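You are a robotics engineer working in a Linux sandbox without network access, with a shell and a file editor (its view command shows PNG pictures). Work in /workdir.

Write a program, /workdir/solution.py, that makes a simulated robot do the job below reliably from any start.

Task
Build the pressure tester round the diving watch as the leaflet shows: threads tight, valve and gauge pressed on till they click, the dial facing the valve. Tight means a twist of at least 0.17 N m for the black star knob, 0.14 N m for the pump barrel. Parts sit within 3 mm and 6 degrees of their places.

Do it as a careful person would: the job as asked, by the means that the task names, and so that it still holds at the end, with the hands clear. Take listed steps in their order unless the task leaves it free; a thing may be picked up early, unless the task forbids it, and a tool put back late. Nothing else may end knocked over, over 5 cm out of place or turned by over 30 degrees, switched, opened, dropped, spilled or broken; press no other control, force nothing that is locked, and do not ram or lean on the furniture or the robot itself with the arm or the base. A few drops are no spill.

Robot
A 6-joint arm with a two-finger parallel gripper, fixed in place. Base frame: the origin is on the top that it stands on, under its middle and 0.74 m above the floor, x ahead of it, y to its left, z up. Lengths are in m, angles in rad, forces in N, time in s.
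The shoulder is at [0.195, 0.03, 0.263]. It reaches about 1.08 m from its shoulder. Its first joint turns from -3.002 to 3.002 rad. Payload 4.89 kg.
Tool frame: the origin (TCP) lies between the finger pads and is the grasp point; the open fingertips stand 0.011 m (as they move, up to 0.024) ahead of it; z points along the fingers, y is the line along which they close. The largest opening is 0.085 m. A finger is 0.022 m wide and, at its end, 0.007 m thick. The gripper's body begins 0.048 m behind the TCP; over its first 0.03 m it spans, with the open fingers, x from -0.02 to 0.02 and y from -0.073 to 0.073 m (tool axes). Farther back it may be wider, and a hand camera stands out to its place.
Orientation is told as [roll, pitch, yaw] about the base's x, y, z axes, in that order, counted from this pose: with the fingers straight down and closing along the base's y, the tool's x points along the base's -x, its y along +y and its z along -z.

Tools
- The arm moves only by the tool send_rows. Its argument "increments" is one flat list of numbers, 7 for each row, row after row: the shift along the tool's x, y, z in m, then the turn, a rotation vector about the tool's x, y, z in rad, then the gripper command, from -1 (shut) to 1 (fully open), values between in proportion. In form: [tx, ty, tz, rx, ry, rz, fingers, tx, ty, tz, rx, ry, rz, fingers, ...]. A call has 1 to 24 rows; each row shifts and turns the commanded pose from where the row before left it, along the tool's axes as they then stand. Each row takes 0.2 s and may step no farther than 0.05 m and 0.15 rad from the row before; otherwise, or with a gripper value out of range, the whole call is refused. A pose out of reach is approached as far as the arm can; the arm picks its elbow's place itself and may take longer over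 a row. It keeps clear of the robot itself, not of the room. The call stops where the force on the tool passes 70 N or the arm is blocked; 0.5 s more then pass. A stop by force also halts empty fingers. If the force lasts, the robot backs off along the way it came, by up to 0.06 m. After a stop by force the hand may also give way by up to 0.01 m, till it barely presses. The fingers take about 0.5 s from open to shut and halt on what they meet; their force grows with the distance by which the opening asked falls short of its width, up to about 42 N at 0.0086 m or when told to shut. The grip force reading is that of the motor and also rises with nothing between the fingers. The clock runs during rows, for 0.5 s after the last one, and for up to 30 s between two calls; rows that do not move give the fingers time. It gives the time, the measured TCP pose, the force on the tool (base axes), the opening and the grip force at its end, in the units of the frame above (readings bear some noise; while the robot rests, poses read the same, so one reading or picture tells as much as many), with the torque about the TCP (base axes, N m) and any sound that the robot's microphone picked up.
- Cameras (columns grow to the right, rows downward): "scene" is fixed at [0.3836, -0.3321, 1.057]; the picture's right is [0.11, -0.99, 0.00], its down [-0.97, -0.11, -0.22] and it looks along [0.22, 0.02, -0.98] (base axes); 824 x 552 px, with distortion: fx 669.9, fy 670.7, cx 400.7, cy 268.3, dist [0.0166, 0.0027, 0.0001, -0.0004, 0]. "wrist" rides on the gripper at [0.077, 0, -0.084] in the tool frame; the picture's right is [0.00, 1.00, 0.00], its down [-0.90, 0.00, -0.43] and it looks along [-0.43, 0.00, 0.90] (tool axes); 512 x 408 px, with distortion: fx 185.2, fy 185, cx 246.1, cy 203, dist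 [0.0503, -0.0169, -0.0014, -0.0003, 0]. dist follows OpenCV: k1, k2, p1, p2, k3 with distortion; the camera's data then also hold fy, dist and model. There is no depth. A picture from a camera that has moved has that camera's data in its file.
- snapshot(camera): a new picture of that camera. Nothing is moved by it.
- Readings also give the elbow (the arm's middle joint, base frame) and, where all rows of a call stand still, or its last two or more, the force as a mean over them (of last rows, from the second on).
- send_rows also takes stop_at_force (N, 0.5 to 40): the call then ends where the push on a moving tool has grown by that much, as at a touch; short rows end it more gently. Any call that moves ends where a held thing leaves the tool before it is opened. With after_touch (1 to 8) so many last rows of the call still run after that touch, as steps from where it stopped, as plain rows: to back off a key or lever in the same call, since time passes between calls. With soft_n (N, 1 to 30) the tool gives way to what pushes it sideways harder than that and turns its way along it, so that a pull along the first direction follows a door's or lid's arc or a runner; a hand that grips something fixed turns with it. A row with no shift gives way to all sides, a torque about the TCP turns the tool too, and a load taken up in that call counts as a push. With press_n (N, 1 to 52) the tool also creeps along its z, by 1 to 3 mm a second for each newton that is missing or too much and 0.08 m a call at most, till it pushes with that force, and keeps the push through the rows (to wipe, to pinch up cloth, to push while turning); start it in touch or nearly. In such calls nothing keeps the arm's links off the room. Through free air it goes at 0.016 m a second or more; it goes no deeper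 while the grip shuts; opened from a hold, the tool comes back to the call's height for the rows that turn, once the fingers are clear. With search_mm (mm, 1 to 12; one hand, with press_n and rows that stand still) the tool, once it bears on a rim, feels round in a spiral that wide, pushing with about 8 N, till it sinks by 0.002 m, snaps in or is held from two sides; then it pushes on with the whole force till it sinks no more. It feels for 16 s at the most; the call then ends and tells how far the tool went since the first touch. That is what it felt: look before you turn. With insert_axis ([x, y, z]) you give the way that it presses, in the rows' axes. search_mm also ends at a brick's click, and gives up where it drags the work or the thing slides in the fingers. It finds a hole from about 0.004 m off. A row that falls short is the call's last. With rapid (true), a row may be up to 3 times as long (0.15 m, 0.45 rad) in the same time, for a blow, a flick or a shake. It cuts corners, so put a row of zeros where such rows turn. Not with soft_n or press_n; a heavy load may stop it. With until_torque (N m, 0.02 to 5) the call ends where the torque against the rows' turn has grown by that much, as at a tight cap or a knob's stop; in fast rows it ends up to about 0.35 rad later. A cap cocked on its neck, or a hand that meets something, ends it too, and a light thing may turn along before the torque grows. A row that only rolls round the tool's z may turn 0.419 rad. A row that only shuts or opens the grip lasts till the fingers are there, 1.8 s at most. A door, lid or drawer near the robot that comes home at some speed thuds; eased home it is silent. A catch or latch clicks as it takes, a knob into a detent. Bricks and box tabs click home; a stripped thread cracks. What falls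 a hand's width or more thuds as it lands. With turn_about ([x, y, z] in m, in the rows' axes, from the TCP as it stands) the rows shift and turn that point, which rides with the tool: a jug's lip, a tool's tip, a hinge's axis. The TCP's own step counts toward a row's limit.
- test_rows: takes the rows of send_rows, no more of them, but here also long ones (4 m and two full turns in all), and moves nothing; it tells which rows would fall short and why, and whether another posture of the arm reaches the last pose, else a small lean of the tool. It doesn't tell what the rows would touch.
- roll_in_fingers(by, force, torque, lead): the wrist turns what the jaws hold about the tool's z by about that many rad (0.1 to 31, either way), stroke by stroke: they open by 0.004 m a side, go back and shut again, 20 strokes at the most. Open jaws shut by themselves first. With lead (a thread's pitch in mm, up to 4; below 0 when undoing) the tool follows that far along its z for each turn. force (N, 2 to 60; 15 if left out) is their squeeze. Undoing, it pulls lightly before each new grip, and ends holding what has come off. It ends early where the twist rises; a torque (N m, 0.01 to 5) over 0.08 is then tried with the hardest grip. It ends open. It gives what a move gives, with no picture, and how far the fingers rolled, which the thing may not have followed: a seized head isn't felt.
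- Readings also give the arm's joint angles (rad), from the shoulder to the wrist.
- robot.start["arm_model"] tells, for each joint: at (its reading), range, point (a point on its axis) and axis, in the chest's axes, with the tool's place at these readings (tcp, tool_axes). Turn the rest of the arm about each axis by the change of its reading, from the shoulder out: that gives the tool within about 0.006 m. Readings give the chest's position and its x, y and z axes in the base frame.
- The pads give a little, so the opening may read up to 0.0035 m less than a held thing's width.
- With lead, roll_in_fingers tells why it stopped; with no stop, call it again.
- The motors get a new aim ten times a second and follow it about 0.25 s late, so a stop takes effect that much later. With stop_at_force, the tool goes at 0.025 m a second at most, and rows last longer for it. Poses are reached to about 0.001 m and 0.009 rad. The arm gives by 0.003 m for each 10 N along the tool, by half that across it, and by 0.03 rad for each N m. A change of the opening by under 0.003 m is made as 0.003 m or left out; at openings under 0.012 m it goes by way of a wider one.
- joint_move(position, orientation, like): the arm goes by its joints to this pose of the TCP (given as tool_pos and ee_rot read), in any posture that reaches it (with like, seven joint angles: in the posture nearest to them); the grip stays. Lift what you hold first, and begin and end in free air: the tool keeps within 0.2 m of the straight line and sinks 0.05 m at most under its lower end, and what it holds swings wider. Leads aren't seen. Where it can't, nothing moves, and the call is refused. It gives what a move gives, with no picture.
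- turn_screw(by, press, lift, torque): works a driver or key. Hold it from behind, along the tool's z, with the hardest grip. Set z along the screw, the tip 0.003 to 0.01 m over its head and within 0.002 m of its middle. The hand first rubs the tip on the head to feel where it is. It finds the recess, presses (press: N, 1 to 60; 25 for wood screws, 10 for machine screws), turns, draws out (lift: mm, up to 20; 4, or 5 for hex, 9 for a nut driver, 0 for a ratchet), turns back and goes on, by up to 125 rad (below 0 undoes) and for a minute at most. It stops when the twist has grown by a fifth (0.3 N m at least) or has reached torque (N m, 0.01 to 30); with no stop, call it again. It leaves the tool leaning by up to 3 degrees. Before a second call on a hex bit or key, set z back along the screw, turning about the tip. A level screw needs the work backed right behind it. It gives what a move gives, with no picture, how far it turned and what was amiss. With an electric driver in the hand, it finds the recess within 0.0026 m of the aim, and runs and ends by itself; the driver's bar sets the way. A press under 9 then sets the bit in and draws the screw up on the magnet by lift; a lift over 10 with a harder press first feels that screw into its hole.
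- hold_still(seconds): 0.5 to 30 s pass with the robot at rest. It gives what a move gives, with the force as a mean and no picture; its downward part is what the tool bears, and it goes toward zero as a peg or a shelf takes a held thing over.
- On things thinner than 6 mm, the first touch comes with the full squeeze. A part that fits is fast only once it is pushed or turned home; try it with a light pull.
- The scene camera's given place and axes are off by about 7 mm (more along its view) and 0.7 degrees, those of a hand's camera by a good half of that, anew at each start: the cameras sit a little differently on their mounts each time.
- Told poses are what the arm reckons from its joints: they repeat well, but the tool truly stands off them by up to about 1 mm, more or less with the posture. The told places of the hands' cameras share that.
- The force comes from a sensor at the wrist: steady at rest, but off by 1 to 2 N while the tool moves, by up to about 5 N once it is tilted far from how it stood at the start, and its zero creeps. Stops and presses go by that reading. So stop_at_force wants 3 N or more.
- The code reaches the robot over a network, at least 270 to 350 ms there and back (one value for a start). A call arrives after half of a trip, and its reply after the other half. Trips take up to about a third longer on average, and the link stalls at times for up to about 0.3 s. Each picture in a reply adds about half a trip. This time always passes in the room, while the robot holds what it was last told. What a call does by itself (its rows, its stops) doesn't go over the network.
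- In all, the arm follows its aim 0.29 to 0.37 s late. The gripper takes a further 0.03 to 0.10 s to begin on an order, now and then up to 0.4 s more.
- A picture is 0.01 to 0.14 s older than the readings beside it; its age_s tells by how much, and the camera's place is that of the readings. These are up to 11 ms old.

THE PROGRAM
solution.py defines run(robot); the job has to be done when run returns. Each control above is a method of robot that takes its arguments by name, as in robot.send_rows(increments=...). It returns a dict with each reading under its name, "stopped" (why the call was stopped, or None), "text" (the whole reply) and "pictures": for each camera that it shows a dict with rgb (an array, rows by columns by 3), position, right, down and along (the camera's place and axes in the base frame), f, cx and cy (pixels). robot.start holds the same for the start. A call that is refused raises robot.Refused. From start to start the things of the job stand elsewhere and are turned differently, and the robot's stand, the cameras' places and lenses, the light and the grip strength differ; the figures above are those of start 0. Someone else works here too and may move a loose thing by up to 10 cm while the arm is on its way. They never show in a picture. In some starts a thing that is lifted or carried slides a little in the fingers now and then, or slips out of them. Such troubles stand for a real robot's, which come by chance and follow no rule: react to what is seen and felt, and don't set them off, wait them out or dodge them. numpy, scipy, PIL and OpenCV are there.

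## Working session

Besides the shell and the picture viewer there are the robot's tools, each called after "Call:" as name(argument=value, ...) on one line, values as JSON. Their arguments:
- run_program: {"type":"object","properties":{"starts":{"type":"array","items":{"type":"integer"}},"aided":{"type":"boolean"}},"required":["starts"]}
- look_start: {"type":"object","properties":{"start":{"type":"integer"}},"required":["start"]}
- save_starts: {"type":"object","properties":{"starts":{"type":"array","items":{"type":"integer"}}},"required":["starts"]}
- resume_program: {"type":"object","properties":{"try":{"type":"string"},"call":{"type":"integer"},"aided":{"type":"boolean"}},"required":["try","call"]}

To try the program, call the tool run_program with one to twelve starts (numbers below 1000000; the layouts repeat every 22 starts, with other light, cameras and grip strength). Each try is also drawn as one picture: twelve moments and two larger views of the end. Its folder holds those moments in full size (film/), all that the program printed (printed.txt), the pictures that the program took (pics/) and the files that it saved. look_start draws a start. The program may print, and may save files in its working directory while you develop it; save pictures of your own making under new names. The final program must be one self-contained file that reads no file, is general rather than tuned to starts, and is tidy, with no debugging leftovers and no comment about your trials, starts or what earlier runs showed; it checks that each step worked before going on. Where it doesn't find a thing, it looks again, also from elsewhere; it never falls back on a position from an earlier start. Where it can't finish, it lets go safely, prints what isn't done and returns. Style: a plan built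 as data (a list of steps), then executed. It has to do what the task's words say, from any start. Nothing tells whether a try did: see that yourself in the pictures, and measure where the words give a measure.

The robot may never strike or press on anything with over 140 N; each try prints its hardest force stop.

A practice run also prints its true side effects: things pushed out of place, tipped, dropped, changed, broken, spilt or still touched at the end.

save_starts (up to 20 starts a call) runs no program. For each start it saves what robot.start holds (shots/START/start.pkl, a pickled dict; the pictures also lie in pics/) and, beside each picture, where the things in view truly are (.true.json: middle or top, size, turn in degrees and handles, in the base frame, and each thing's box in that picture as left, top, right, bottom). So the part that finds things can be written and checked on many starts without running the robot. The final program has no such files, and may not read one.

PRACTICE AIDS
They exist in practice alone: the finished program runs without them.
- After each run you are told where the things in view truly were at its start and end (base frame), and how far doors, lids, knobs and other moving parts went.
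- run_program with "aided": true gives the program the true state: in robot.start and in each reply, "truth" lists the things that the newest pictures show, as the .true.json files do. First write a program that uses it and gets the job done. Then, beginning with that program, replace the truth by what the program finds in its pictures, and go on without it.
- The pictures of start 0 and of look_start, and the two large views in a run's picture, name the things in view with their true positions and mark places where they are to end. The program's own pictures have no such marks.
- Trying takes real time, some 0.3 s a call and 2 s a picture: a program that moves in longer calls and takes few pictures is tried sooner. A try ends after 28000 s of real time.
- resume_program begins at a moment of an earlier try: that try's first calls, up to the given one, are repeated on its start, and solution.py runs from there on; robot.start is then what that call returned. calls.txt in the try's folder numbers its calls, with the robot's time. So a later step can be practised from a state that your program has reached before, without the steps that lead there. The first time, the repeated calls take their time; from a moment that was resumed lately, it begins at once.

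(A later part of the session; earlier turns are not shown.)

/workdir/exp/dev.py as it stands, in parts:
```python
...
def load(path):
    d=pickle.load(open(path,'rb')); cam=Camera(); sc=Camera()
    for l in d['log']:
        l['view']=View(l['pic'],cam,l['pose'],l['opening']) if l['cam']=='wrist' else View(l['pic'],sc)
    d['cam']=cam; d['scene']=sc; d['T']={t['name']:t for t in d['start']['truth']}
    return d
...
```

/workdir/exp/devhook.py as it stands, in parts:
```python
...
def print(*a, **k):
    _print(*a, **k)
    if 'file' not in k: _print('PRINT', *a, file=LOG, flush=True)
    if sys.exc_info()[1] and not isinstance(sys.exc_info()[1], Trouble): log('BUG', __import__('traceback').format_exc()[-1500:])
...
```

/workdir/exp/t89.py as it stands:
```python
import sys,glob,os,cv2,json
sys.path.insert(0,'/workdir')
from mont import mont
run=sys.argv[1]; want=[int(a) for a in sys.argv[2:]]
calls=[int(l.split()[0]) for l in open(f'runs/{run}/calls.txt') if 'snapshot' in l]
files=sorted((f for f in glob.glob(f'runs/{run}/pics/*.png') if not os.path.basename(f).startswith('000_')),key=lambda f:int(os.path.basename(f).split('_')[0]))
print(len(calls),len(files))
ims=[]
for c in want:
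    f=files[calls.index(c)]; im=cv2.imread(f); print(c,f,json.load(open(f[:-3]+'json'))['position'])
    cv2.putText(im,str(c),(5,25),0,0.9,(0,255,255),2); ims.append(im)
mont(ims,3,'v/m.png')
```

```bash
cd /workdir && awk '$2+0>2130 && $2+0<2700' runs/043_start314/calls.txt | awk '{printf "%s:%s%s ", $1, $2, ($4=="snapshot"?"S":($4=="test_rows"?"T":""))}'; echo; cat mont.py
```

```text
1019:2133.2 1020:2138.2 1021:2138.5S 1022:2140.1 1023:2142.1 1024:2142.4S 1025:2143.9 1026:2145.1 1027:2146.5 1028:2150.2 1029:2151.6 1030:2152.9 1031:2154.3 1032:2154.6S 1033:2156.0 1034:2158.4 1035:2160.2 1036:2161.4 1037:2163.2 1038:2165.2 1039:2165.5S 1040:2169.2 1041:2169.5S 1042:2173.6 1043:2173.8S 1044:2177.5 1045:2177.8S 1046:2183.2 1047:2183.5S 1048:2189.6 1049:2194.0 1050:2194.3S 1051:2223.8 1052:2229.7 1053:2232.0 1054:2232.3S 1055:2234.3 1056:2235.8 1057:2237.1 1058:2238.8 1059:2240.6 1060:2242.0 1061:2243.8 1062:2245.6 1063:2245.8S 1064:2252.1 1065:2256.1 1066:2256.3S 1067:2258.4 1068:2259.8 1069:2261.2 1070:2262.6 1071:2264.7 1072:2266.7 1073:2269.1 1074:2270.3 1075:2271.9 1076:2273.7 1077:2274.0S 1078:2280.0 1079:2280.2S 1080:2284.2 1081:2284.5S 1082:2287.8 1083:2291.0 1084:2291.3S 1085:2293.4 1086:2294.8 1087:2296.2 1088:2297.6 1089:2299.3 1090:2301.0 1091:2302.4 1092:2304.2 1093:2306.1 1094:2306.4S 1095:2312.4 1096:2316.0 1097:2316.3S 1098:2318.3 1099:2319.7 1100:2321.1 1101:2322.5 1102:2324.7 1103:2326.7 1104:2328.5 1105:2329.7 1106:2331.3 1107:2333.2 1108:2333.5S 1109:2337.6 1110:2337.9S 1111:2341.9 1112:2342.2S 1113:2344.1 1114:2346.5 1115:2346.8S 1116:2348.8 1117:2350.2 1118:2351.6 1119:2353.0 1120:2354.7 1121:2356.3 1122:2357.7 1123:2359.3 1124:2361.1 1125:2361.4S 1126:2367.6 1127:2371.6 1128:2371.9S 1129:2373.4 1130:2375.5 1131:2375.8S 1132:2377.3 1133:2378.5 1134:2379.9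 1135:2381.4 1136:2382.8 1137:2384.6 1138:2386.1 1139:2403.6 1140:2404.8 1141:2406.1 1142:2407.5 1143:2407.8S 1144:2409.4 1145:2413.7 1146:2414.0S 1147:2419.9 1148:2424.5 1149:2424.9S 1150:2427.8 1151:2428.1S 1152:2434.1 1153:2438.7 1154:2438.9S 1155:2443.1 1156:2443.4S 1157:2446.9 1158:2450.4 1159:2451.8 1160:2453.0 1161:2454.5 1162:2458.8 1163:2459.1S 1164:2465.0 1165:2466.6 1166:2466.9S 1167:2472.9 1168:2476.1 1169:2476.4S 1170:2477.0T 1171:2481.0 1172:2481.3S 1173:2483.7 1174:2483.9S 1175:2489.9 1176:2491.4 1177:2491.8S 1178:2496.8 1179:2497.1S 1180:2499.9 1181:2500.2S 1182:2502.5 1183:2502.8S 1184:2505.4 1185:2505.7S 1186:2508.1 1187:2508.4S 1188:2510.9 1189:2511.2S 1190:2517.3 1191:2520.1 1192:2520.4S 1193:2523.6 1194:2523.9S 1195:2526.2 1196:2526.5S 1197:2528.9 1198:2529.2S 1199:2531.6 1200:2531.9S 1201:2534.3 1202:2534.6S 1203:2537.1 1204:2537.4S 1205:2541.4 1206:2541.7S 1207:2544.0 1208:2544.3S 1209:2567.2 1210:2567.5S 1211:2571.4 1212:2571.8S 1213:2573.8 1214:2574.1S 1215:2578.2 1216:2578.5S 1217:2581.8 1218:2582.1S 1219:2588.1 1220:2589.6 1221:2589.9S 1222:2594.0 1223:2594.3S 1224:2596.4 1225:2596.8S 1226:2599.1 1227:2599.4S 1228:2602.0 1229:2602.3S 1230:2604.6 1231:2604.9S 1232:2607.7 1233:2608.0S 1234:2610.6 1235:2610.8S 1236:2614.5 1237:2614.8S 1238:2617.4 1239:2617.7S 1240:2620.1 1241:2620.4S 1242:2622.7 1243:2623.1S 1244:2626.1 1245:2626.4S 1246:2629.0 1247:2629.3S 1248:2631.7 1249:2632.0S 1250:2634.4 1251:2634.6S 1252:2654.0 1253:2654.4S 1254:2654.8T 1255:2659.3 1256:2659.6S 1257:2660.2T 1258:2661.8 1259:2662.1S 1260:2662.5T 1261:2667.9 1262:2668.2S 1263:2670.3 1264:2670.6S 1265:2675.5 1266:2675.8S 1267:2679.7 1268:2680.0S 1269:2683.9 1270:2684.2S 1271:2686.8 1272:2687.1S 1273:2691.1 1274:2691.4S 1275:2694.8 1276:2695.1S 
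import cv2,numpy as np,glob,sys
def mont(ims,cols,out):
    h,w=ims[0].shape[:2]
    ims=list(ims)+[np.zeros_like(ims[0])]*((-len(ims))%cols)
    cv2.imwrite(out,np.vstack([np.hstack(ims[i:i+cols]) for i in range(0,len(ims),cols)]))
```

```bash
cd /workdir && python3 exp/t89.py 043_start314 1115 1125 1128 1131 1143 1146 1149 1151 1154
```

```text
854 854
1115 runs/043_start314/pics/1181_wrist.png [0.2728, -0.3014, 0.2383]
1125 runs/043_start314/pics/1191_wrist.png [0.2729, -0.301, 0.2382]
1128 runs/043_start314/pics/1195_wrist.png [0.1285, -0.5286, 0.2426]
1131 runs/043_start314/pics/1198_wrist.png [0.1274, -0.5279, 0.2191]
1143 runs/043_start314/pics/1210_wrist.png [0.1285, -0.5335, 0.2447]
1146 runs/043_start314/pics/1213_wrist.png [0.2231, -0.4635, 0.4169]
1149 runs/043_start314/pics/1216_wrist.png [0.1167, -0.6501, 0.4241]
1151 runs/043_start314/pics/1218_wrist.png [0.0774, -0.6106, 0.424]
1154 runs/043_start314/pics/1221_wrist.png [0.2641, -0.5035, 0.4237]
```

View /workdir/v/m.png

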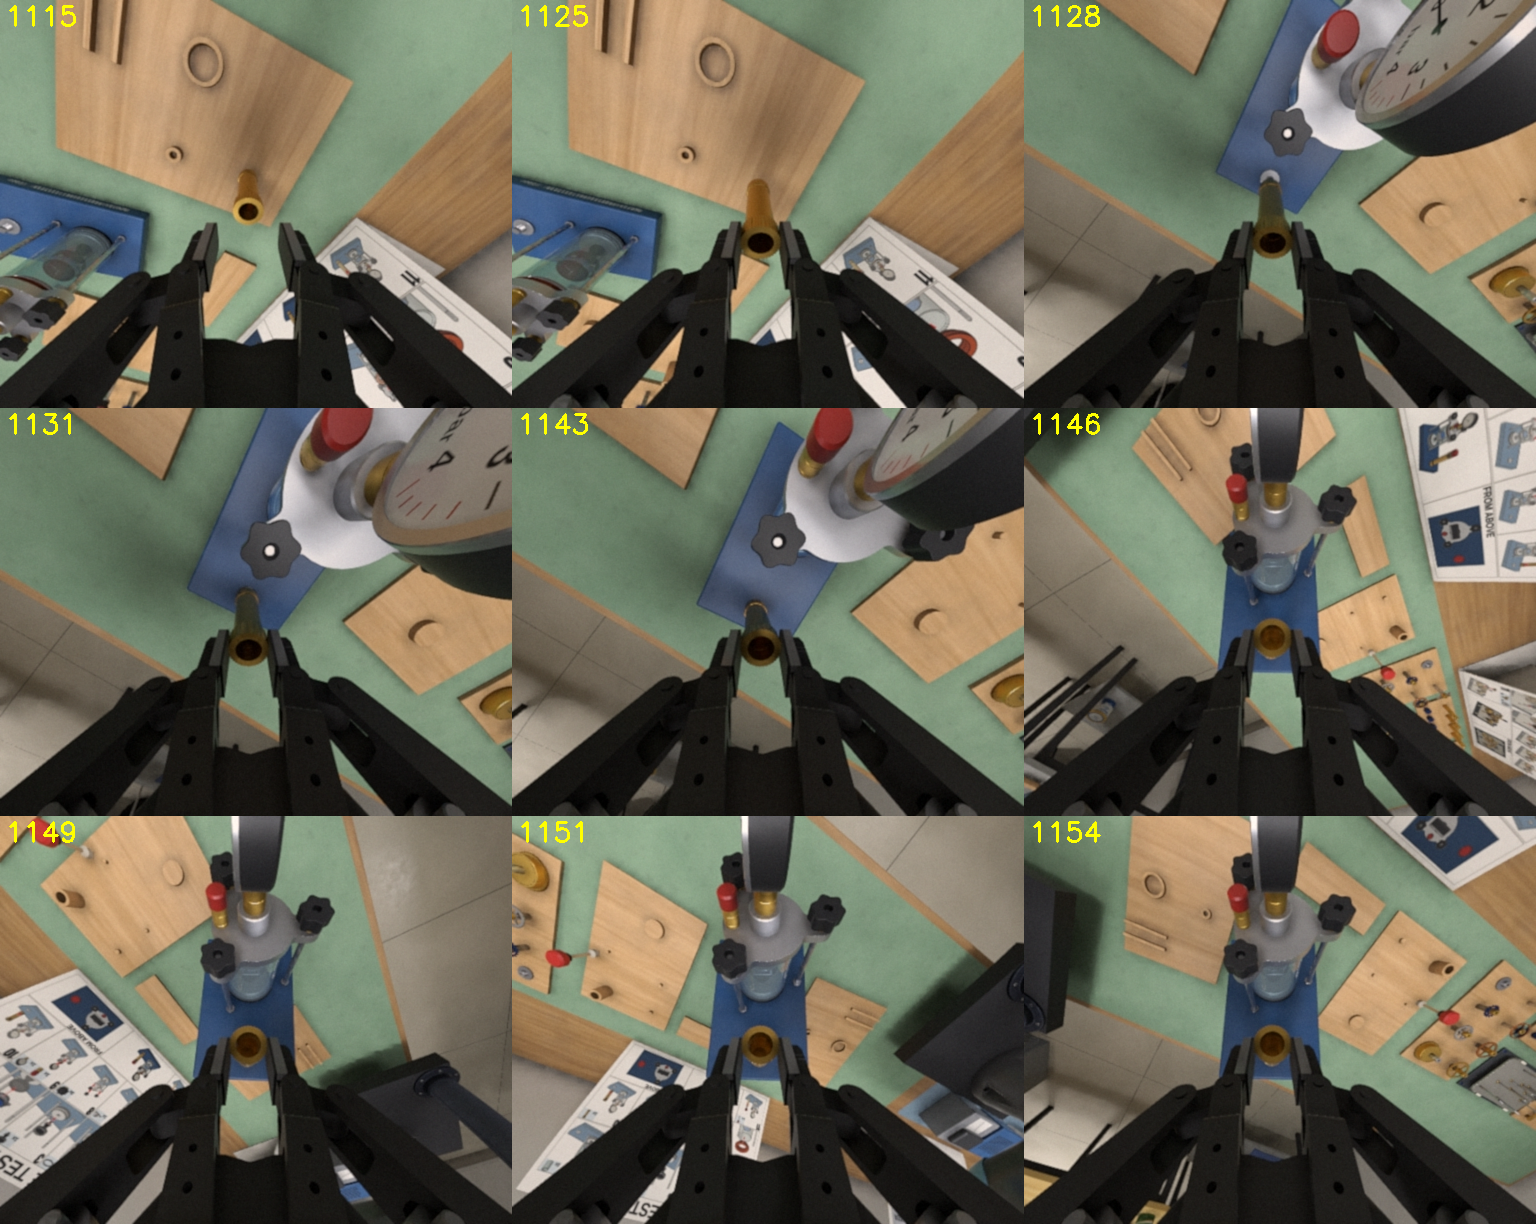

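```bash
cd /workdir && cat src/20_robot.py | sed -n 1,140p; awk '$2+0>1930 && $2+0<2340' runs/043_start317/calls.txt | awk '{printf "%s:%s%s ", $1, $2, ($4=="snapshot"?"S":($4=="test_rows"?"T":""))}'
```

```text
# ---------------------------------------------------------------- the robot's shape

WIDEST = 0.085
SHOULDER = np.array([0.06, 0, 0.263])
UPPER_ARM, FOREARM, SIDESTEP, WRIST, HAND = 0.425, 0.392, 0.134, 0.1, 0.242
JOINT_LOW = np.array([-2.967, -1.658, 0.035, -1.152, 0.25, -3.054])
JOINT_HIGH = np.array([2.967, 1.955, 2.862, 4.765, 2.89, 3.054])
DOWN = frame(np.diag([-1.0, 1, -1]))
ROBOT_PLATE = block(BLACK, (-130, 150), (-210, 130), (58, 102))
ROBOT_BODY = ROBOT_PLATE + tube(BLACK, 30, 0, 1500, x=-89, y=-171)
ROBOT_COLUMN = tube(BLACK, 84, 60, 310, x=60)
CAMERA_MOUNT = shift((0.07685, 0, -0.0844)) @ turn(Y, -25.5 * DEG) @ turn(Z, 90 * DEG)
CAMERA_HOUSING = (bar(BLACK, (88.5, 0, -114), (77, 0, -90), Y, 38, 28)
                  + bar(BLACK, (36, 0, -126), (74, 0, -108), Y, 20, 14))


def fingertip(opening):
    """How far the fingertips stand ahead of the TCP."""
    return min(np.sqrt(0.05715 ** 2 - (opening / 2 - 0.0049) ** 2) - 0.0320, 0.0246)


@lru_cache(None)
def gripper_shape(opening_mm):
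    half, tip = opening_mm / 2, fingertip(opening_mm * MM) / MM
    knee = (0, np.interp(opening_mm, (0, 60, 85), (57, 66, 67.5)), np.interp(opening_mm, (0, 60, 85), (-64, -82, -89)))
    ankle = (0, half + 26, tip - 50)
    finger = union([block(BLACK, (-11, 11), (half, half + 7), (tip - 37.5, tip)),
                    block(BLACK, (-8, 8), (half + 7, half + 14), (tip - 42, tip - 6)),
                    block(BLACK, (-13.5, 13.5), (half + 1, half + 34), (tip - 56, tip - 41)),
                    bar(BLACK, (0, 12.7, -80), (0, half + 7.5, tip - 43), X, 38, 14),
                    bar(BLACK, ankle, knee, X, 27, 17),
                    bar(BLACK, (0, 30, -84), np.add(knee, (0, 7, 0)), X, 25, 20)])
    return union([copies(finger, (0, np.pi)), block(BLACK, (-15, 15), (-44, 44), (-106, -68)),
                  block(BLACK, (-15, 15), (-28, 28), (-68, -49)), tube(BLACK, 38.5, -200, -106),
                  block(BLACK, (-56, -31), (-17, 17), (-123, -86))])


def gripper(opening):
    return gripper_shape(int(round(np.clip(opening, 0, WIDEST) / MM)))


@lru_cache(None)
def hand_shape_points(opening_mm, fine):
    solid = gripper_shape(opening_mm) + CAMERA_HOUSING
    points = np.concatenate([solid[[0, 1, 6, 7]].skin(3 * MM), solid.skin(6 * MM)]) if fine else solid.skin(24 * MM)
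    return points[np.unique(np.round(points / (2 * MM)), axis=0, return_index=True)[1]]


def hand_points(opening, fine=False):
    return hand_shape_points(int(round(np.clip(opening, 0, WIDEST) / MM)), fine)


def links(joints):
    """The tool's poses, and the arm's corners from the shoulder to the wrist, for rows of joint angles."""
    pan, lift, bend, pitch, yaw, roll = np.atleast_2d(joints).T[..., None]
    out = np.cos(pan) * X + np.sin(pan) * Y
    side = np.cross(Z, out)
    elbow = SHOULDER + UPPER_ARM * (np.sin(lift) * out + np.cos(lift) * Z)
    first = elbow + FOREARM * (np.sin(lift + bend) * out + np.cos(lift + bend) * Z)
    droop = lift + bend - pitch
    ahead = np.cos(droop) * out - np.sin(droop) * Z
    second = first + SIDESTEP * side
    third = second + WRIST * ahead
    z = np.cos(yaw) * side - np.sin(yaw) * np.cross(ahead, side)
    x = -ahead * np.cos(roll) - np.cross(z, ahead) * np.sin(roll)
    corners = (SHOULDER + 0.135 * side, elbow + 0.135 * side, elbow + 0.019 * side, first + 0.019 * side, first, second, third)
    return frame(np.stack([x, np.cross(z, x), z], -1), third + HAND * z), corners


def joints_for(poses):
    """Joint angles for tool poses, in the posture that the arm starts in; NaN where there are none."""
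    poses = poses.reshape(-1, 4, 4)
    x, z = poses[:, :3, 0], poses[:, :3, 2]
    wrist = poses[:, :3, 3] - HAND * z - SHOULDER
    with np.errstate(invalid="ignore"):
        pan = np.arctan2(wrist[:, 1], wrist[:, 0]) - np.arcsin(SIDESTEP / np.hypot(wrist[:, 0], wrist[:, 1]))
        out = np.cos(pan)[:, None] * X + np.sin(pan)[:, None] * Y
        yaw = np.arccos((z * np.cross(Z, out)).sum(1))
        droop = np.arctan2(-(z * out).sum(1), -z[:, 2])
        ahead = np.cos(droop)[:, None] * out - np.sin(droop)[:, None] * Z
        far, high = (wrist * out).sum(1) - WRIST * np.cos(droop), wrist[:, 2] + WRIST * np.sin(droop)
        bend = np.arccos((far ** 2 + high ** 2 - UPPER_ARM ** 2 - FOREARM ** 2) / (2 * UPPER_ARM * FOREARM))
        lift = np.arctan2(far, high) - np.arctan2(FOREARM * np.sin(bend), UPPER_ARM + FOREARM * np.cos(bend))
        pitch = wrap(lift + bend - droop - 1.8) + 1.8
        roll = np.arctan2(-(np.cross(z, ahead) * x).sum(1), -(ahead * x).sum(1))
    return np.stack([pan, lift, bend, pitch, yaw, roll], 1)


ARM_LINKS = ((0, 1, 8, 0.080), (2, 3, 12, 0.070), (4, 5, 4, 0.066), (5, 6, 3, 0.057))
HAND_BALLS = np.array([(0, s * 68, z, 24) for s in (1, -1) for z in (-89, -65, -42)]
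                      + [(0, s * 47, z, 15) for s in (1, -1) for z in (-20, 5)]
                      + [(83, 0, -102, 24), (-43, 0, -104, 26)] + [(0, 0, z, 45) for z in (-85, -130, -180, -230)]) * MM


def arm_balls(corners):
    """Balls that cover the arm's links: their middles and their radii."""
    middles = [corners[a] + (corners[b] - corners[a]) * share for a, b, count, _ in ARM_LINKS
               for share in np.linspace(0, 1, count)]
    return np.stack(middles, 1), np.concatenate([[radius] * count for _, _, count, radius in ARM_LINKS])


def arm_shape(joints):
    """A rough solid round the arm and the hand."""
    poses, corners = links(joints)
    middles, radii = arm_balls(corners)
    balls = zip(np.vstack([middles[0], apply(poses[0], HAND_BALLS[:, :3])]), np.append(radii, HAND_BALLS[:, 3]) / MM)
    return union(tube(BLACK, radius, -0.8 * radius, 0.8 * radius).at(shift(middle)) for middle, radius in balls)


def off_line(points, start, end):
    line, offset = (end - start)[:, None], points - start[:, None]
    return norm(offset - np.clip((offset * line).sum(-1) / (line * line).sum(-1), 0, 1)[..., None] * line)


def arm_room(joints, world, cap=0.03):
    """The least gap that the arm keeps from the robot itself and from the world; -1 beyond its joints' ranges."""
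    room = np.full(len(joints), -1.0)
    slack = np.minimum(joints - JOINT_LOW, JOINT_HIGH - joints)
    valid = np.all(slack > 0.03, 1) & (joints[:, 2] > 0.2)
    if valid.any():
        poses, corners = links(joints[valid])
        arm, arm_radii = arm_balls(corners)
        balls = np.concatenate([arm, apply(poses, HAND_BALLS[:, :3])], 1)
        radii = np.concatenate([arm_radii, HAND_BALLS[:, 3]])
        outer, hand = slice(20, None), slice(len(arm_radii), None)
        gaps = [ROBOT_BODY.distance(balls, 0.12) - radii,
                ROBOT_COLUMN.distance(balls[:, 10:], 0.12) - radii[10:],
                off_line(balls[:, outer], corners[0], corners[1]) - 0.074 - radii[outer],
                off_line(balls[:, hand], corners[2], corners[3]) - 0.052 - radii[hand],
                world.distance(arm[:, 7:], 0.12) - arm_radii[7:] - 0.005]
        room[valid] = np.minimum(np.concatenate(gaps, 1).min(1), cap)
    return room


def room_for(points, poses, world, cap):
    """The least gap between points that ride on the tool and the world, for each of the tool's poses."""
    poses = poses.reshape(-1, 4, 4)
    batch = max(1, 150000 // len(points))
    gaps = [world.distance(apply(poses[i:i + batch], points), cap).min(1) for i in range(0, len(poses), batch)]
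    return np.concatenate(gaps) if gaps else np.zeros(0)
934:1930.1 935:1930.5S 936:1932.2 937:1933.3 938:1934.7 939:1936.1 940:1937.5 941:1941.5 942:1943.1 943:1944.5 944:1945.9 945:1947.3 946:1947.7S 947:1949.1 948:1951.9 949:1953.7 950:1954.9 951:1956.3 952:1959.0 953:1959.4S 954:1964.2 955:1964.6S 956:1968.6 957:1969.0S 958:1975.8 959:1979.8 960:1980.2S 961:1986.5 962:1988.1 963:1988.5S 964:1990.9 965:1991.2S 966:2015.0 967:2017.4 968:2017.8S 969:2019.8 970:2021.3 971:2022.7 972:2024.1 973:2025.8 974:2027.6 975:2029.0 976:2030.5 977:2032.4 978:2032.7S 979:2035.1 980:2036.5 981:2037.7 982:2039.3 983:2042.0 984:2042.4S 985:2047.4 986:2047.8S 987:2053.8 988:2055.1 989:2055.5S 990:2059.5 991:2059.9S 992:2065.7 993:2066.1S 994:2071.4 995:2071.8S 996:2077.8 997:2079.4 998:2079.8S 999:2107.8 1000:2112.0 1001:2113.6 1002:2115.0 1003:2116.4 1004:2117.9 1005:2123.1 1006:2125.7 1007:2126.8 1008:2128.6 1009:2130.0 1010:2131.7 1011:2133.5 1012:2136.5 1013:2136.9S 1014:2141.9 1015:2142.2S 1016:2145.5 1017:2145.9S 1018:2148.3 1019:2148.7S 1020:2155.9 1021:2156.3S 1022:2162.2 1023:2162.5S 1024:2165.7 1025:2166.1S 1026:2194.3 1027:2198.5 1028:2200.2 1029:2201.5 1030:2202.9 1031:2204.3 1032:2209.4 1033:2211.3 1034:2213.0 1035:2215.0 1036:2216.6 1037:2217.0T 1038:2220.2 1039:2220.5S 1040:2225.5 1041:2225.9S 1042:2229.1 1043:2229.5S 1044:2235.2 1045:2235.6S 1046:2241.2 1047:2241.7S 1048:2247.1 1049:2247.4S 1050:2253.4 1051:2254.9 1052:2255.2S 1053:2287.2 1054:2289.4 1055:2290.8 1056:2292.2 1057:2293.6 1058:2295.0 1059:2300.4 1060:2302.2 1061:2303.7 1062:2305.9 1063:2307.9 1064:2312.3 1065:2313.8 1066:2318.4 1067:2320.0 1068:2324.0 1069:2325.6 1070:2329.7 1071:2331.2 1072:2332.4 
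```

View /workdir/runs/043_start317/film.png

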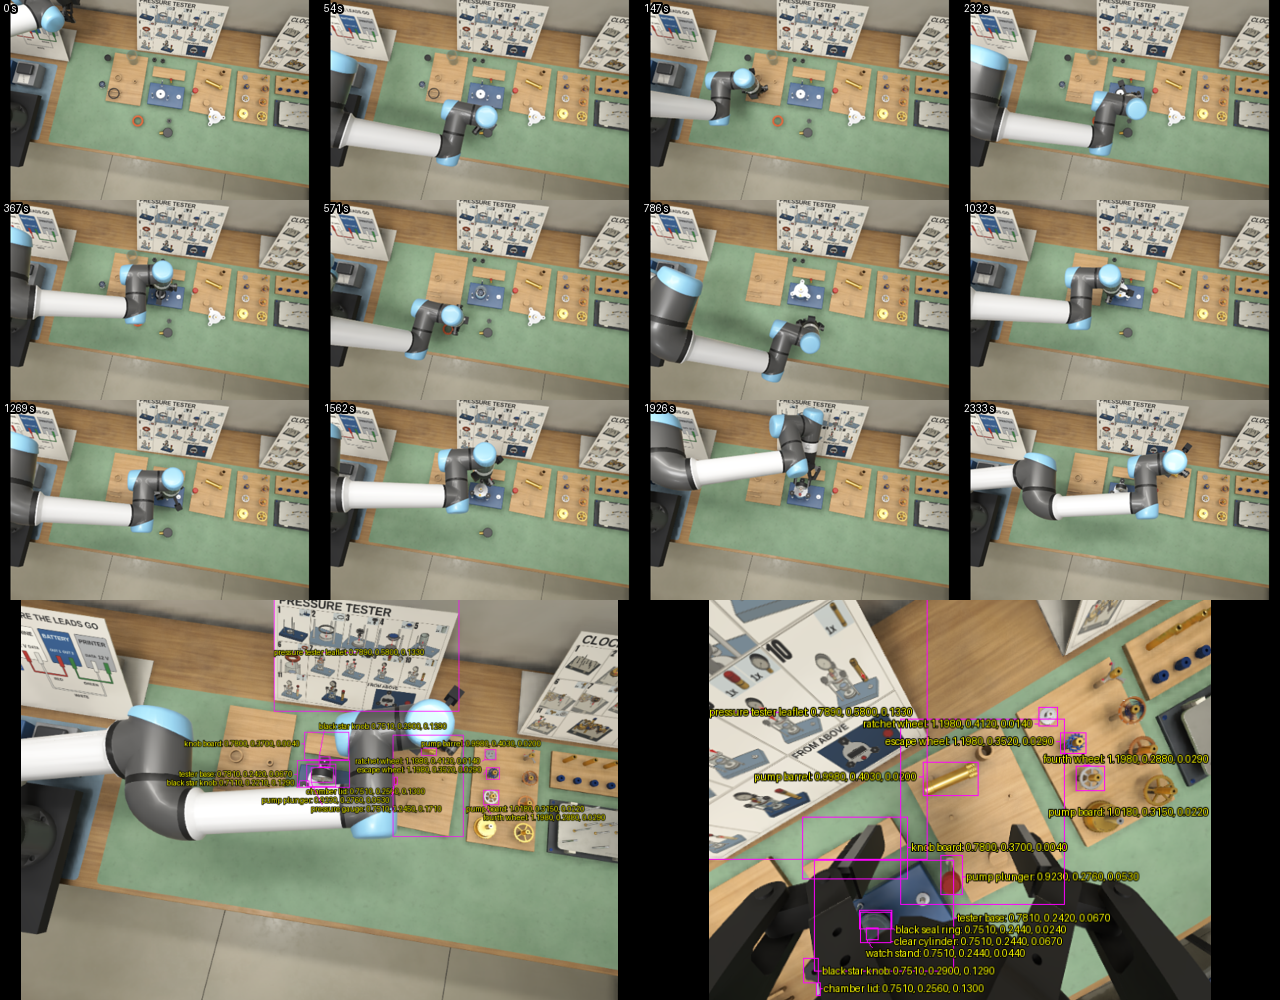

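```bash
cd /workdir && python3 exp/t89.py 043_start317 965 968 978 984 989 998 1013 1025 1039 && cat > exp/probe.py <<'E'
def run(robot):
    s = robot.start
    print({k: v for k, v in s.items() if k not in ('pictures', 'text', 'truth', 'arm_model', 'chest axes', 'chest position')})
E
cp exp/probe.py solution.py
```

```text
211 211
965 runs/043_start317/pics/1027_wrist.png [0.8746, 0.3421, 0.2093]
968 runs/043_start317/pics/1030_wrist.png [0.8927, 0.3041, 0.1583]
978 runs/043_start317/pics/1041_wrist.png [0.8995, 0.3283, 0.164]
984 runs/043_start317/pics/1047_wrist.png [0.821, 0.3869, 0.2125]
989 runs/043_start317/pics/1052_wrist.png [0.8992, 0.2521, 0.2124]
998 runs/043_start317/pics/1061_wrist.png [0.9058, 0.2875, 0.1736]
1013 runs/043_start317/pics/1077_wrist.png [0.9694, 0.4028, 0.2682]
1025 runs/043_start317/pics/1089_wrist.png [0.9156, 0.2686, 0.2084]
1039 runs/043_start317/pics/1103_wrist.png [0.9892, 0.4023, 0.2683]
```

View /workdir/v/m.png

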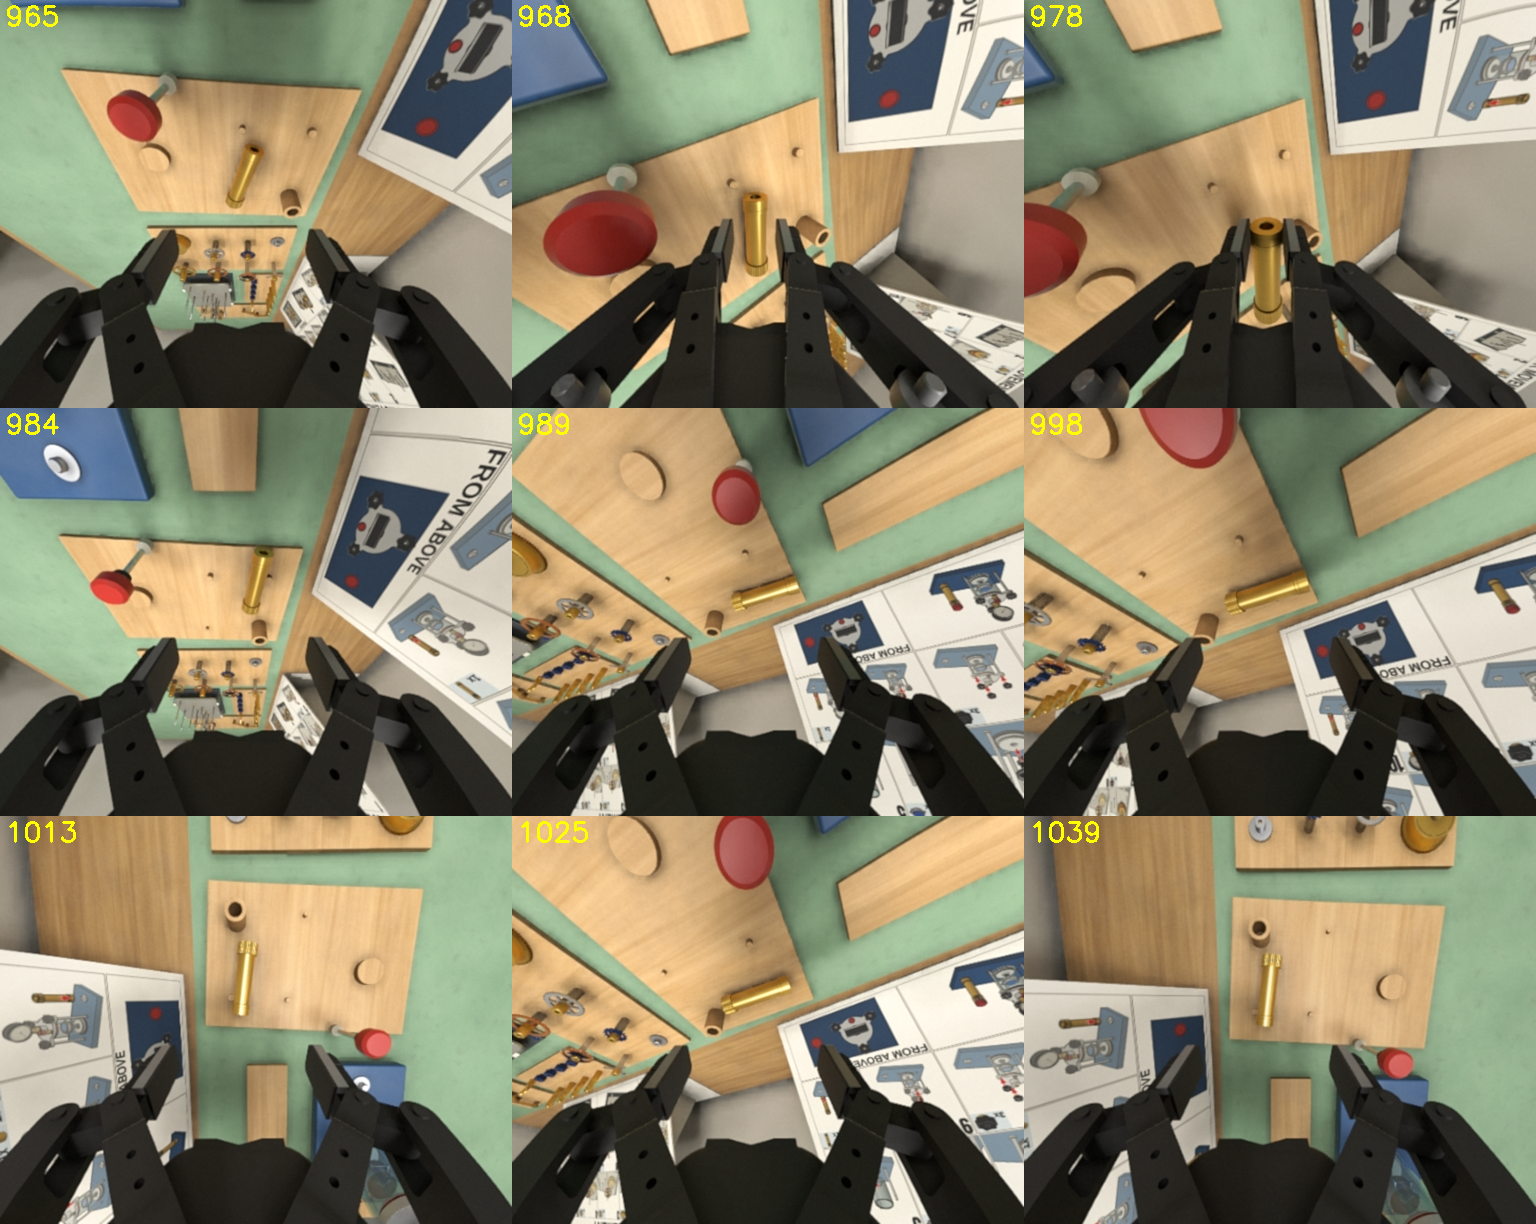

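Call:
resume_program(try="043_start317", call=1063)

```text
start 317: the program ran to its end; ended at 2308 s after 0 calls; force stops 0; side effects: none; picture: runs/044_start317/film.png
truly, at the start (base frame, m): tester base middle [0.782, 0.241, 0.067], turned 0.0 degrees; black seal ring middle [0.501, 0.21, 0.019], turned 0.0 degrees; watch stand middle [0.434, 0.398, 0.02], turned 133.0 degrees; diving watch middle [0.427, 0.251, 0.007], turned -74.0 degrees; clear cylinder middle [0.572, 0.415, 0.048], turned -31.0 degrees; orange lip seal middle [0.654, 0.084, 0.006], turned -180.0 degrees; chamber lid middle [1.065, 0.167, 0.024], turned -85.0 degrees; pump plunger middle [0.923, 0.276, 0.053], turned 21.0 degrees; black star knob middle [0.819, 0.11, 0.008], turned -71.0 degrees; black star knob middle [0.736, 0.435, 0.008], turned 175.0 degrees; black star knob middle [0.688, 0.435, 0.008], turned 97.0 degrees; pressure gauge middle [0.811, 0.046, 0.01], turned 103.0 degrees; red bleed valve middle [0.797, 0.33, 0.011], turned -120.0 degrees; pump barrel middle [1.029, 0.343, 0.021], turned 72.0 degrees; wiring chart middle [0.005, 0.449, 0.133], turned 0.0 degrees; seal board middle [0.556, 0.305, 0.01], turned 0.0 degrees
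truly, at the end (base frame, m): tester base middle [0.781, 0.242, 0.067], turned 0.0 degrees; clear cylinder middle [0.751, 0.244, 0.067], turned 28.0 degrees; chamber lid middle [0.751, 0.256, 0.13], turned 0.0 degrees; pump plunger middle [0.923, 0.276, 0.053], turned 21.0 degrees; black star knob middle [0.751, 0.29, 0.129], turned 102.0 degrees; black star knob middle [0.711, 0.221, 0.129], turned -115.0 degrees; black star knob middle [0.79, 0.221, 0.129], turned 37.0 degrees; pressure gauge middle [0.751, 0.245, 0.171], turned 0.0 degrees; red bleed valve middle [0.751, 0.219, 0.136], turned 45.0 degrees; pump barrel middle [0.998, 0.403, 0.02], turned -96.0 degrees; pump board middle [1.018, 0.315, 0.022], turned -3.0 degrees; knob board middle [0.78, 0.37, 0.004], turned 0.0 degrees; escape wheel middle [1.198, 0.352, 0.029], turned 0.0 degrees; fourth wheel middle [1.198, 0.288, 0.029], turned 0.0 degrees; ratchet wheel middle [1.198, 0.412, 0.014], turned 0.0 degrees; pressure tester leaflet middle [0.789, 0.58, 0.133], turned 1.0 degrees
{'stopped': None, 'clock': 2307.9, 'tool_pos': [0.9744, 0.3692, 0.1368], 'ee_rot': [0.011, 0.354, -2.087], 'wrist_force': [0.4, -0.1, 0.7], 'mean force': [0.55, 0.17, 0.82], 'torque': [-0.03, 0.09, 0.04], 'opening': 0.0853, 'gripper_force': 0.0, 'joint angles': [0.183, 1.466, 0.0, 0.021, 1.73, 1.309, 2.306], 'elbow': [0.4739, 0.0841, 0.3072], "joints allow a turn about the tool's z of": [0.0, 0.0]}
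```

Call:
resume_program(try="043_start314", call=1138)

```text
start 314: the program ran to its end; ended at 2386 s after 0 calls; force stops 0; side effects: pt barrel is still touched; picture: runs/045_start314/film.png
truly, at the start (base frame, m): tester base middle [0.139, -0.562, 0.067], turned -167.0 degrees; black seal ring middle [0.126, -0.294, 0.019], turned -83.0 degrees; watch stand middle [0.317, -0.279, 0.028], turned -67.0 degrees; diving watch middle [0.326, -0.497, 0.009], turned -168.0 degrees; clear cylinder middle [0.341, -0.416, 0.048], turned -97.0 degrees; orange lip seal middle [0.146, -0.424, 0.014], turned 31.0 degrees; chamber lid middle [0.285, -0.771, 0.032], turned -85.0 degrees; pump plunger middle [0.294, -0.877, 0.053], turned 156.0 degrees; black star knob middle [0.429, -0.584, 0.008], turned 87.0 degrees; black star knob middle [0.389, -0.516, 0.016], turned 127.0 degrees; black star knob middle [0.291, -0.61, 0.008], turned -81.0 degrees; pressure gauge middle [0.425, -0.682, 0.013], turned -3.0 degrees; red bleed valve middle [0.472, -0.799, 0.007], turned -33.0 degrees; pump barrel middle [0.156, -0.682, 0.012], turned 90.0 degrees; pump board middle [0.266, -0.796, 0.022], turned -90.0 degrees; knob board middle [0.37, -0.58, 0.004], turned -90.0 degrees
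truly, at the end (base frame, m): tester base middle [0.138, -0.562, 0.067], turned -166.0 degrees; black seal ring middle [0.168, -0.557, 0.024], turned 44.0 degrees; clear cylinder middle [0.168, -0.557, 0.067], turned -138.0 degrees; chamber lid middle [0.171, -0.568, 0.13], turned -167.0 degrees; pump plunger middle [0.294, -0.877, 0.053], turned 156.0 degrees; black star knob middle [0.124, -0.544, 0.129], turned -12.0 degrees; black star knob middle [0.201, -0.525, 0.129], turned 159.0 degrees; black star knob middle [0.179, -0.601, 0.129], turned -59.0 degrees; pressure gauge middle [0.168, -0.557, 0.171], turned -166.0 degrees; red bleed valve middle [0.162, -0.532, 0.136], turned 134.0 degrees; pump barrel middle [0.073, -0.58, 0.076], turned 96.0 degrees; seal board middle [0.227, -0.337, 0.01], turned -83.0 degrees; pump board middle [0.266, -0.796, 0.022], turned -90.0 degrees; knob board middle [0.372, -0.581, 0.004], turned -91.0 degrees
{'stopped': "stopped in row 3: the force on the tool changed by as much as was asked; the commanded pose now lies on the row's line, as far along as the tool got", 'clock': 2386.1, 'tool_pos': [0.0721, -0.5796, 0.1338], 'ee_rot': [0.023, 0.0, -2.4], 'wrist_force': [0.0, 0.9, 1.0], 'torque': [-0.08, -0.03, -0.02], 'opening': 0.0264, 'gripper_force': 40.9, 'joint angles': [-1.791, 0.436, 0.0, 1.908, 2.358, 1.552, 0.609], 'elbow': [0.028, -0.177, 0.6478], "joints allow a turn about the tool's z of": [2.443, -3.665], 'stopped in row 3': "the force on the tool changed by as much as was asked; the commanded pose now lies on the row's line, as far along as the tool got"}
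```

```bash
cd /workdir && cp final_v9.py solution.py && python3 - <<'E'
import json,glob,os
run='043_start310'
calls=[l.split() for l in open(f'runs/{run}/calls.txt')]
snaps=[c for c in calls if c[3]=='snapshot']
files=sorted((f for f in glob.glob(f'runs/{run}/pics/*.json') if not os.path.basename(f).startswith('000_')),key=lambda f:int(os.path.basename(f).split('_')[0]))
o=''
for c,f in zip(snaps,files):
    p=json.load(open(f))['position']
    if float(c[1])>1400 and p[0]>0.8: o+=f"{c[0]}:{float(c[1]):.0f}({p[0]:.2f},{p[1]:.2f},{p[2]:.2f}) "
print(o)
E
cat dev.py; cat exp/t90.py | head -40; cat exp/e11.py
```

```text
893:1837(0.89,-0.30,0.12) 895:1843(1.00,-0.30,0.23) 898:1851(0.93,-0.17,0.18) 901:1875(0.87,-0.24,0.11) 906:1883(0.89,-0.30,0.12) 908:1889(1.00,-0.30,0.23) 911:1897(0.93,-0.17,0.18) 914:1923(0.88,-0.29,0.13) 924:1939(0.90,-0.29,0.13) 1176:2441(0.88,-0.33,0.17) 1276:2640(0.87,-0.36,0.19) 1294:2674(0.81,-0.48,0.11) 1401:2917(0.93,-0.26,0.22) 1403:2924(0.82,-0.21,0.17) 1405:2928(0.86,-0.37,0.17) 1408:2933(0.86,-0.33,0.22) 1418:2949(0.86,-0.33,0.22) 
from dev import *
import json
def plain_views(run, camera, want, opening=WIDEST):
    calls=[int(l.split()[0]) for l in open(f'runs/{run}/calls.txt') if 'snapshot' in l]
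    files=sorted((f for f in glob.glob(f'runs/{run}/pics/*.png') if not os.path.basename(f).startswith('000_')),key=lambda f:int(os.path.basename(f).split('_')[0]))
    out=[]
    for c in want:
        f=files[calls.index(c)]; d=json.load(open(f[:-3]+'json')); d['rgb']=cv2.imread(f)[...,::-1]
        v=View(d,camera,opening=opening); v.tool=v.told@inverse(CAMERA_MOUNT); out.append(v)
    return out
if __name__=='__main__':
  for run,ref,p,sets in (('034_start306','035_start306',(0.099,-0.478,0.003),[((84,87,91),95),((109,111,113),116),((127,129,131),134),((148,150,153),156),((177,179,182),185),((196,198,202),206)]),
                       ('034_start307','035_start307',(0.354,-0.34,0.003),[((97,99,101),104),((118,120,122),125),((139,141,143),147),((161,163,166),169)])):
    job=job_of(ref,1); bench=job.bench; th=next(t for t in bench.parts if t.kind is ring)
    print(run,'ahead',bench.camera.ahead,st(bench.camera.error),'offset',mm(job.arm.offset))
    for loc,pre in sets:
        V=plain_views(run,bench.camera,loc); W=plain_views(run,bench.camera,[pre],0.0234)
        th.pose=None
        q,pose=bench.search(V,th,np.array(p),0.05)
        q2,pose2=refine(V+W,ring,pose,bench.solids(th),(2,2))
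        print(loc,round(q,2),mm(centre(ring,pose)),round(angle_between(pose[:3,2],Z)/DEG,1),'| pre',round(q2,2),mm(centre(ring,pose2)),round(angle_between(pose2[:3,2],Z)/DEG,1))
def _repick(self, step):
    thing = self.part_for(PLAN[1])
    self.hand.move_aside(thing, self.bench.locate(thing))
Job.repick = _repick
choose = lambda plan: plan[:1] + [Step(f"repick {i}", "repick", ring, base, (0, 0, PLATE_TOP)) for i in range(10)] + plan[1:2]cat: dev.py: No such file or directory
```

```bash
cd /workdir && cat exp/dev.py; python3 - <<'E'
import json,glob,os
run='043_start310'
calls=[l.split() for l in open(f'runs/{run}/calls.txt')]
snaps=[c for c in calls if c[3]=='snapshot']
files=sorted((f for f in glob.glob(f'runs/{run}/pics/*.json') if not os.path.basename(f).startswith('000_')),key=lambda f:int(os.path.basename(f).split('_')[0]))
o=''
for c,f in zip(snaps,files):
    p=json.load(open(f))['position']
    if 1800<float(c[1])<2440: o+=f"{c[0]}:{float(c[1]):.0f}({p[0]:.2f},{p[1]:.2f},{p[2]:.2f}) "
print(o)
E
```

```text
import sys; sys.path.insert(0,'/workdir')
from lib import *
import pickle,time,glob
from mont import mont
np.set_printoptions(precision=3,suppress=True,linewidth=200)
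def load(path):
    d=pickle.load(open(path,'rb')); cam=Camera(); sc=Camera()
    for l in d['log']:
        l['view']=View(l['pic'],cam,l['pose'],l['opening']) if l['cam']=='wrist' else View(l['pic'],sc)
    d['cam']=cam; d['scene']=sc; d['T']={t['name']:t for t in d['start']['truth']}
    return d
def base_truth(d):
    t=d['T']['tester base']; return shift(np.array(t['centre'])*[1,1,0])@turn(Z,t['yaw']*DEG)@shift([-0.0303,0.0024,0])
def bgr(view): return np.clip(view.image[...,::-1]*(165/WHITE_LEVEL),0,255).astype(np.uint8)
def overlay(view,items,centre=None,half=None,size=400,reach=2):
    if centre is None:
        s,p=items[0]; lo,hi=s.at(p).bounds(); centre=(lo.min(0)+hi.max(0))/2; half=half or norm(hi.max(0)-lo.min(0))*0.6
    c,dep=view.project(centre); k=size/(2*half*view.focal/dep)
    M=np.array([[k,0,size/2-k*c[0]],[0,k,size/2-k*c[1]]])
    im=cv2.warpAffine(bgr(view),M,(size,size),flags=cv2.INTER_CUBIC)
    for s,p in items:
        m=match_edges(view,s,p,reach)
        if m is None: continue
        px=view.project(apply(p,m.points))[0]*k+M[:,2]
        for q,w,o in zip(px,m.weights,m.offsets):
            cv2.circle(im,(int(round(q[0]*8)),int(round(q[1]*8))),8,(0,255,0) if w>0.1 and abs(o)<0.7 else (255,0,255),-1,cv2.LINE_AA,3)
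    return im

def calibrated(s,run='009'):
    import os
    d=load(f'runs/{run}_start{s}/data.pkl'); f=f'runs/{run}_start{s}/cal.pkl'
    if os.path.exists(f): d['cam'].error,d['scene'].error,d['base']=pickle.load(open(f,'rb'))
    else:
        V=[l['view'] for l in d['log'] if l['cam']=='wrist']; K=spread_of((5,5,0.3),(0.05,0.05,2))
        B=fit(V[:6],BASE,base_truth(d),(10,8,6,4,3),known=K,camera=d['cam']); d['base']=fit(V,BASE,B,(3,2,2),known=K,camera=d['cam'])
        pickle.dump((d['cam'].error,d['scene'].error,d['base']),open(f,'wb'))
    d['V']=[l['view'] for l in d['log'] if l['cam']=='wrist']
    return d
SOL={'black seal ring':RING,'watch stand':STAND,'diving watch':WATCH,'clear cylinder':CYLINDER,'orange lip seal':LIP_SEAL,'chamber lid':LID,'pump plunger':PLUNGER,'black star knob':KNOB,'pressure gauge':GAUGE,'red bleed valve':VALVE,'pump barrel':BARREL}
def middle(s):
    p=s.skin(0.002); return (p.min(0)+p.max(0))/2

KINDS = {k.name: k for k in (ring, stand, watch, cylinder, lip_seal, lid, knob, valve, gauge, barrel, plunger, base, leaflet, seal_board, pump_board, knob_board, gear_board)}
def mm(v): return np.round(np.array(v) / MM, 1)
def st(p):
    s = to_step(p); return f'{mm(s[:3])} {np.round(s[3:] / DEG, 1)}'
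def state(run,tag):
    d=pickle.load(open(glob.glob(f'runs/{run}*')[0]+f'/state_{tag}.pkl','rb'))
    bench = Bench.__new__(Bench); bench.camera = Camera()
    bench.camera.error, bench.camera.mat, bench.fixtures = d['error'], d['mat'], Solid(*d['fixtures'])
    bench.leaflet=d.get('leaflet'); bench.things = [Thing(KINDS[n], p, s) for n, p, s in d['things']]; bench.base = next(t for t in bench.things if t.kind is base)
    return bench
def shots(run,bench):
    S=pickle.load(open(glob.glob(f'runs/{run}*')[0]+'/shots.pkl','rb')); V=[]
    for s in S:
        v=View(s['pic'],bench.camera,opening=s['last']['opening']); v.tool=v.told@inverse(CAMERA_MOUNT); v.n=s['n']; v.truth=s['reply'].get('truth'); V.append(v)
    return V
def get(bench,kind): return next(t for t in bench.things if t.kind is kind)

import lib, os
class Spy:
    pass
def job_of(run, number):
    class Loader(pickle.Unpickler):
        def persistent_load(self, p):
            return PLAN[p[1]] if p[0] == 'step' else getattr(lib, p[1]) if p[0] == 'cls' else KINDS[p[1]] if p[0] == 'kind' else None if p[0] == 'robot' else HOLDS[KINDS[p[1]]][p[2]]
    return Loader(open(f'runs/{run}/job_{number}.pkl', 'rb')).load()[1]
def views(run, camera, first=0, last=None):
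    S = pickle.load(open(f'runs/{run}/shots.pkl', 'rb'))
    files = sorted((f for f in glob.glob(f'runs/{run}/pics/*.png') if not os.path.basename(f).startswith('000_')), key=lambda f: int(os.path.basename(f).split('_')[0]))
    import json
    k0 = next(k for k, f in enumerate(files) if norm(np.subtract(json.load(open(f[:-3] + 'json'))['position'], S[0]['pic']['position'])) < 3e-4)
    files = files[k0:]
    V = []
    for i, (s, f) in list(enumerate(zip(S, files)))[first:last]:
        if s['cam'] != 'wrist': continue
        v = View(dict(s['pic'], rgb=cv2.imread(f)[..., ::-1]), camera, opening=s['opening']); v.tool = v.told @ inverse(CAMERA_MOUNT); v.n = s['n']; v.i = i; v.truth = s['truth']; V.append(v)
    return V
def truths(V):
    TT = {}
    for v in V:
        for n in KINDS:
            x = [t for t in v.truth or [] if t['name'] == n]
            if x and len(x) >= len(TT.get(n, [])): TT[n] = x
    return TT
877:1800(0.37,-0.18,0.26) 879:1805(0.41,-0.34,0.26) 881:1809(0.50,-0.38,0.29) 883:1814(0.40,-0.26,0.26) 885:1818(0.56,-0.21,0.26) 887:1822(0.55,-0.21,0.29) 889:1827(0.40,-0.27,0.26) 891:1831(0.52,-0.39,0.26) 893:1837(0.89,-0.30,0.12) 895:1843(1.00,-0.30,0.23) 898:1851(0.93,-0.17,0.18) 901:1875(0.87,-0.24,0.11) 906:1883(0.89,-0.30,0.12) 908:1889(1.00,-0.30,0.23) 911:1897(0.93,-0.17,0.18) 914:1923(0.88,-0.29,0.13) 924:1939(0.90,-0.29,0.13) 927:1951(0.57,-0.17,0.13) 939:1968(0.59,-0.16,0.15) 941:1974(0.64,-0.03,0.13) 943:1978(0.75,-0.13,0.13) 946:1986(0.65,0.03,0.08) 957:2004(0.68,-0.08,0.16) 959:2010(0.53,-0.13,0.13) 961:2014(0.64,-0.24,0.13) 964:2022(0.64,-0.08,0.18) 975:2040(0.61,-0.19,0.16) 977:2045(0.59,-0.04,0.13) 979:2050(0.74,-0.08,0.13) 982:2058(0.60,0.02,0.09) 991:2073(0.68,-0.08,0.16) 993:2078(0.54,-0.14,0.13) 995:2083(0.64,-0.25,0.13) 998:2092(0.57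,-0.09,0.16) 1009:2110(0.66,-0.20,0.16) 1011:2115(0.56,-0.09,0.13) 1013:2119(0.71,-0.04,0.13) 1016:2126(0.65,0.00,0.12) 1027:2144(0.66,-0.08,0.16) 1030:2152(0.66,-0.20,0.16) 1032:2156(0.55,-0.14,0.13) 1035:2166(0.70,-0.11,0.18) 1043:2180(0.66,-0.20,0.16) 1045:2185(0.57,-0.09,0.13) 1047:2189(0.72,-0.05,0.13) 1050:2198(0.60,-0.01,0.11) 1061:2215(0.69,-0.09,0.16) 1063:2221(0.55,-0.14,0.13) 1065:2225(0.66,-0.25,0.13) 1069:2239(0.64,0.03,0.05) 1080:2257(0.70,-0.09,0.16) 1082:2262(0.56,-0.14,0.13) 1084:2267(0.67,-0.25,0.13) 1087:2276(0.62,-0.12,0.18) 1098:2293(0.67,-0.21,0.16) 1100:2299(0.58,-0.09,0.13) 1102:2303(0.72,-0.05,0.13) 1105:2313(0.68,-0.01,0.12) 1115:2328(0.67,-0.03,0.13) 1118:2336(0.65,-0.14,0.16) 1130:2355(0.66,-0.11,0.17) 1132:2360(0.62,0.02,0.13) 1134:2364(0.51,-0.09,0.13) 1137:2372(0.68,-0.05,0.17) 1147:2387(0.68,-0.05,0.17) 1150:2397(0.41,-0.27,0.29) 1153:2401(0.41,-0.27,0.26) 1163:2416(0.41,-0.27,0.24) 1170:2427(0.42,-0.28,0.30) 1172:2432(0.55,-0.18,0.27) 1174:2437(0.59,-0.34,0.27) 
```

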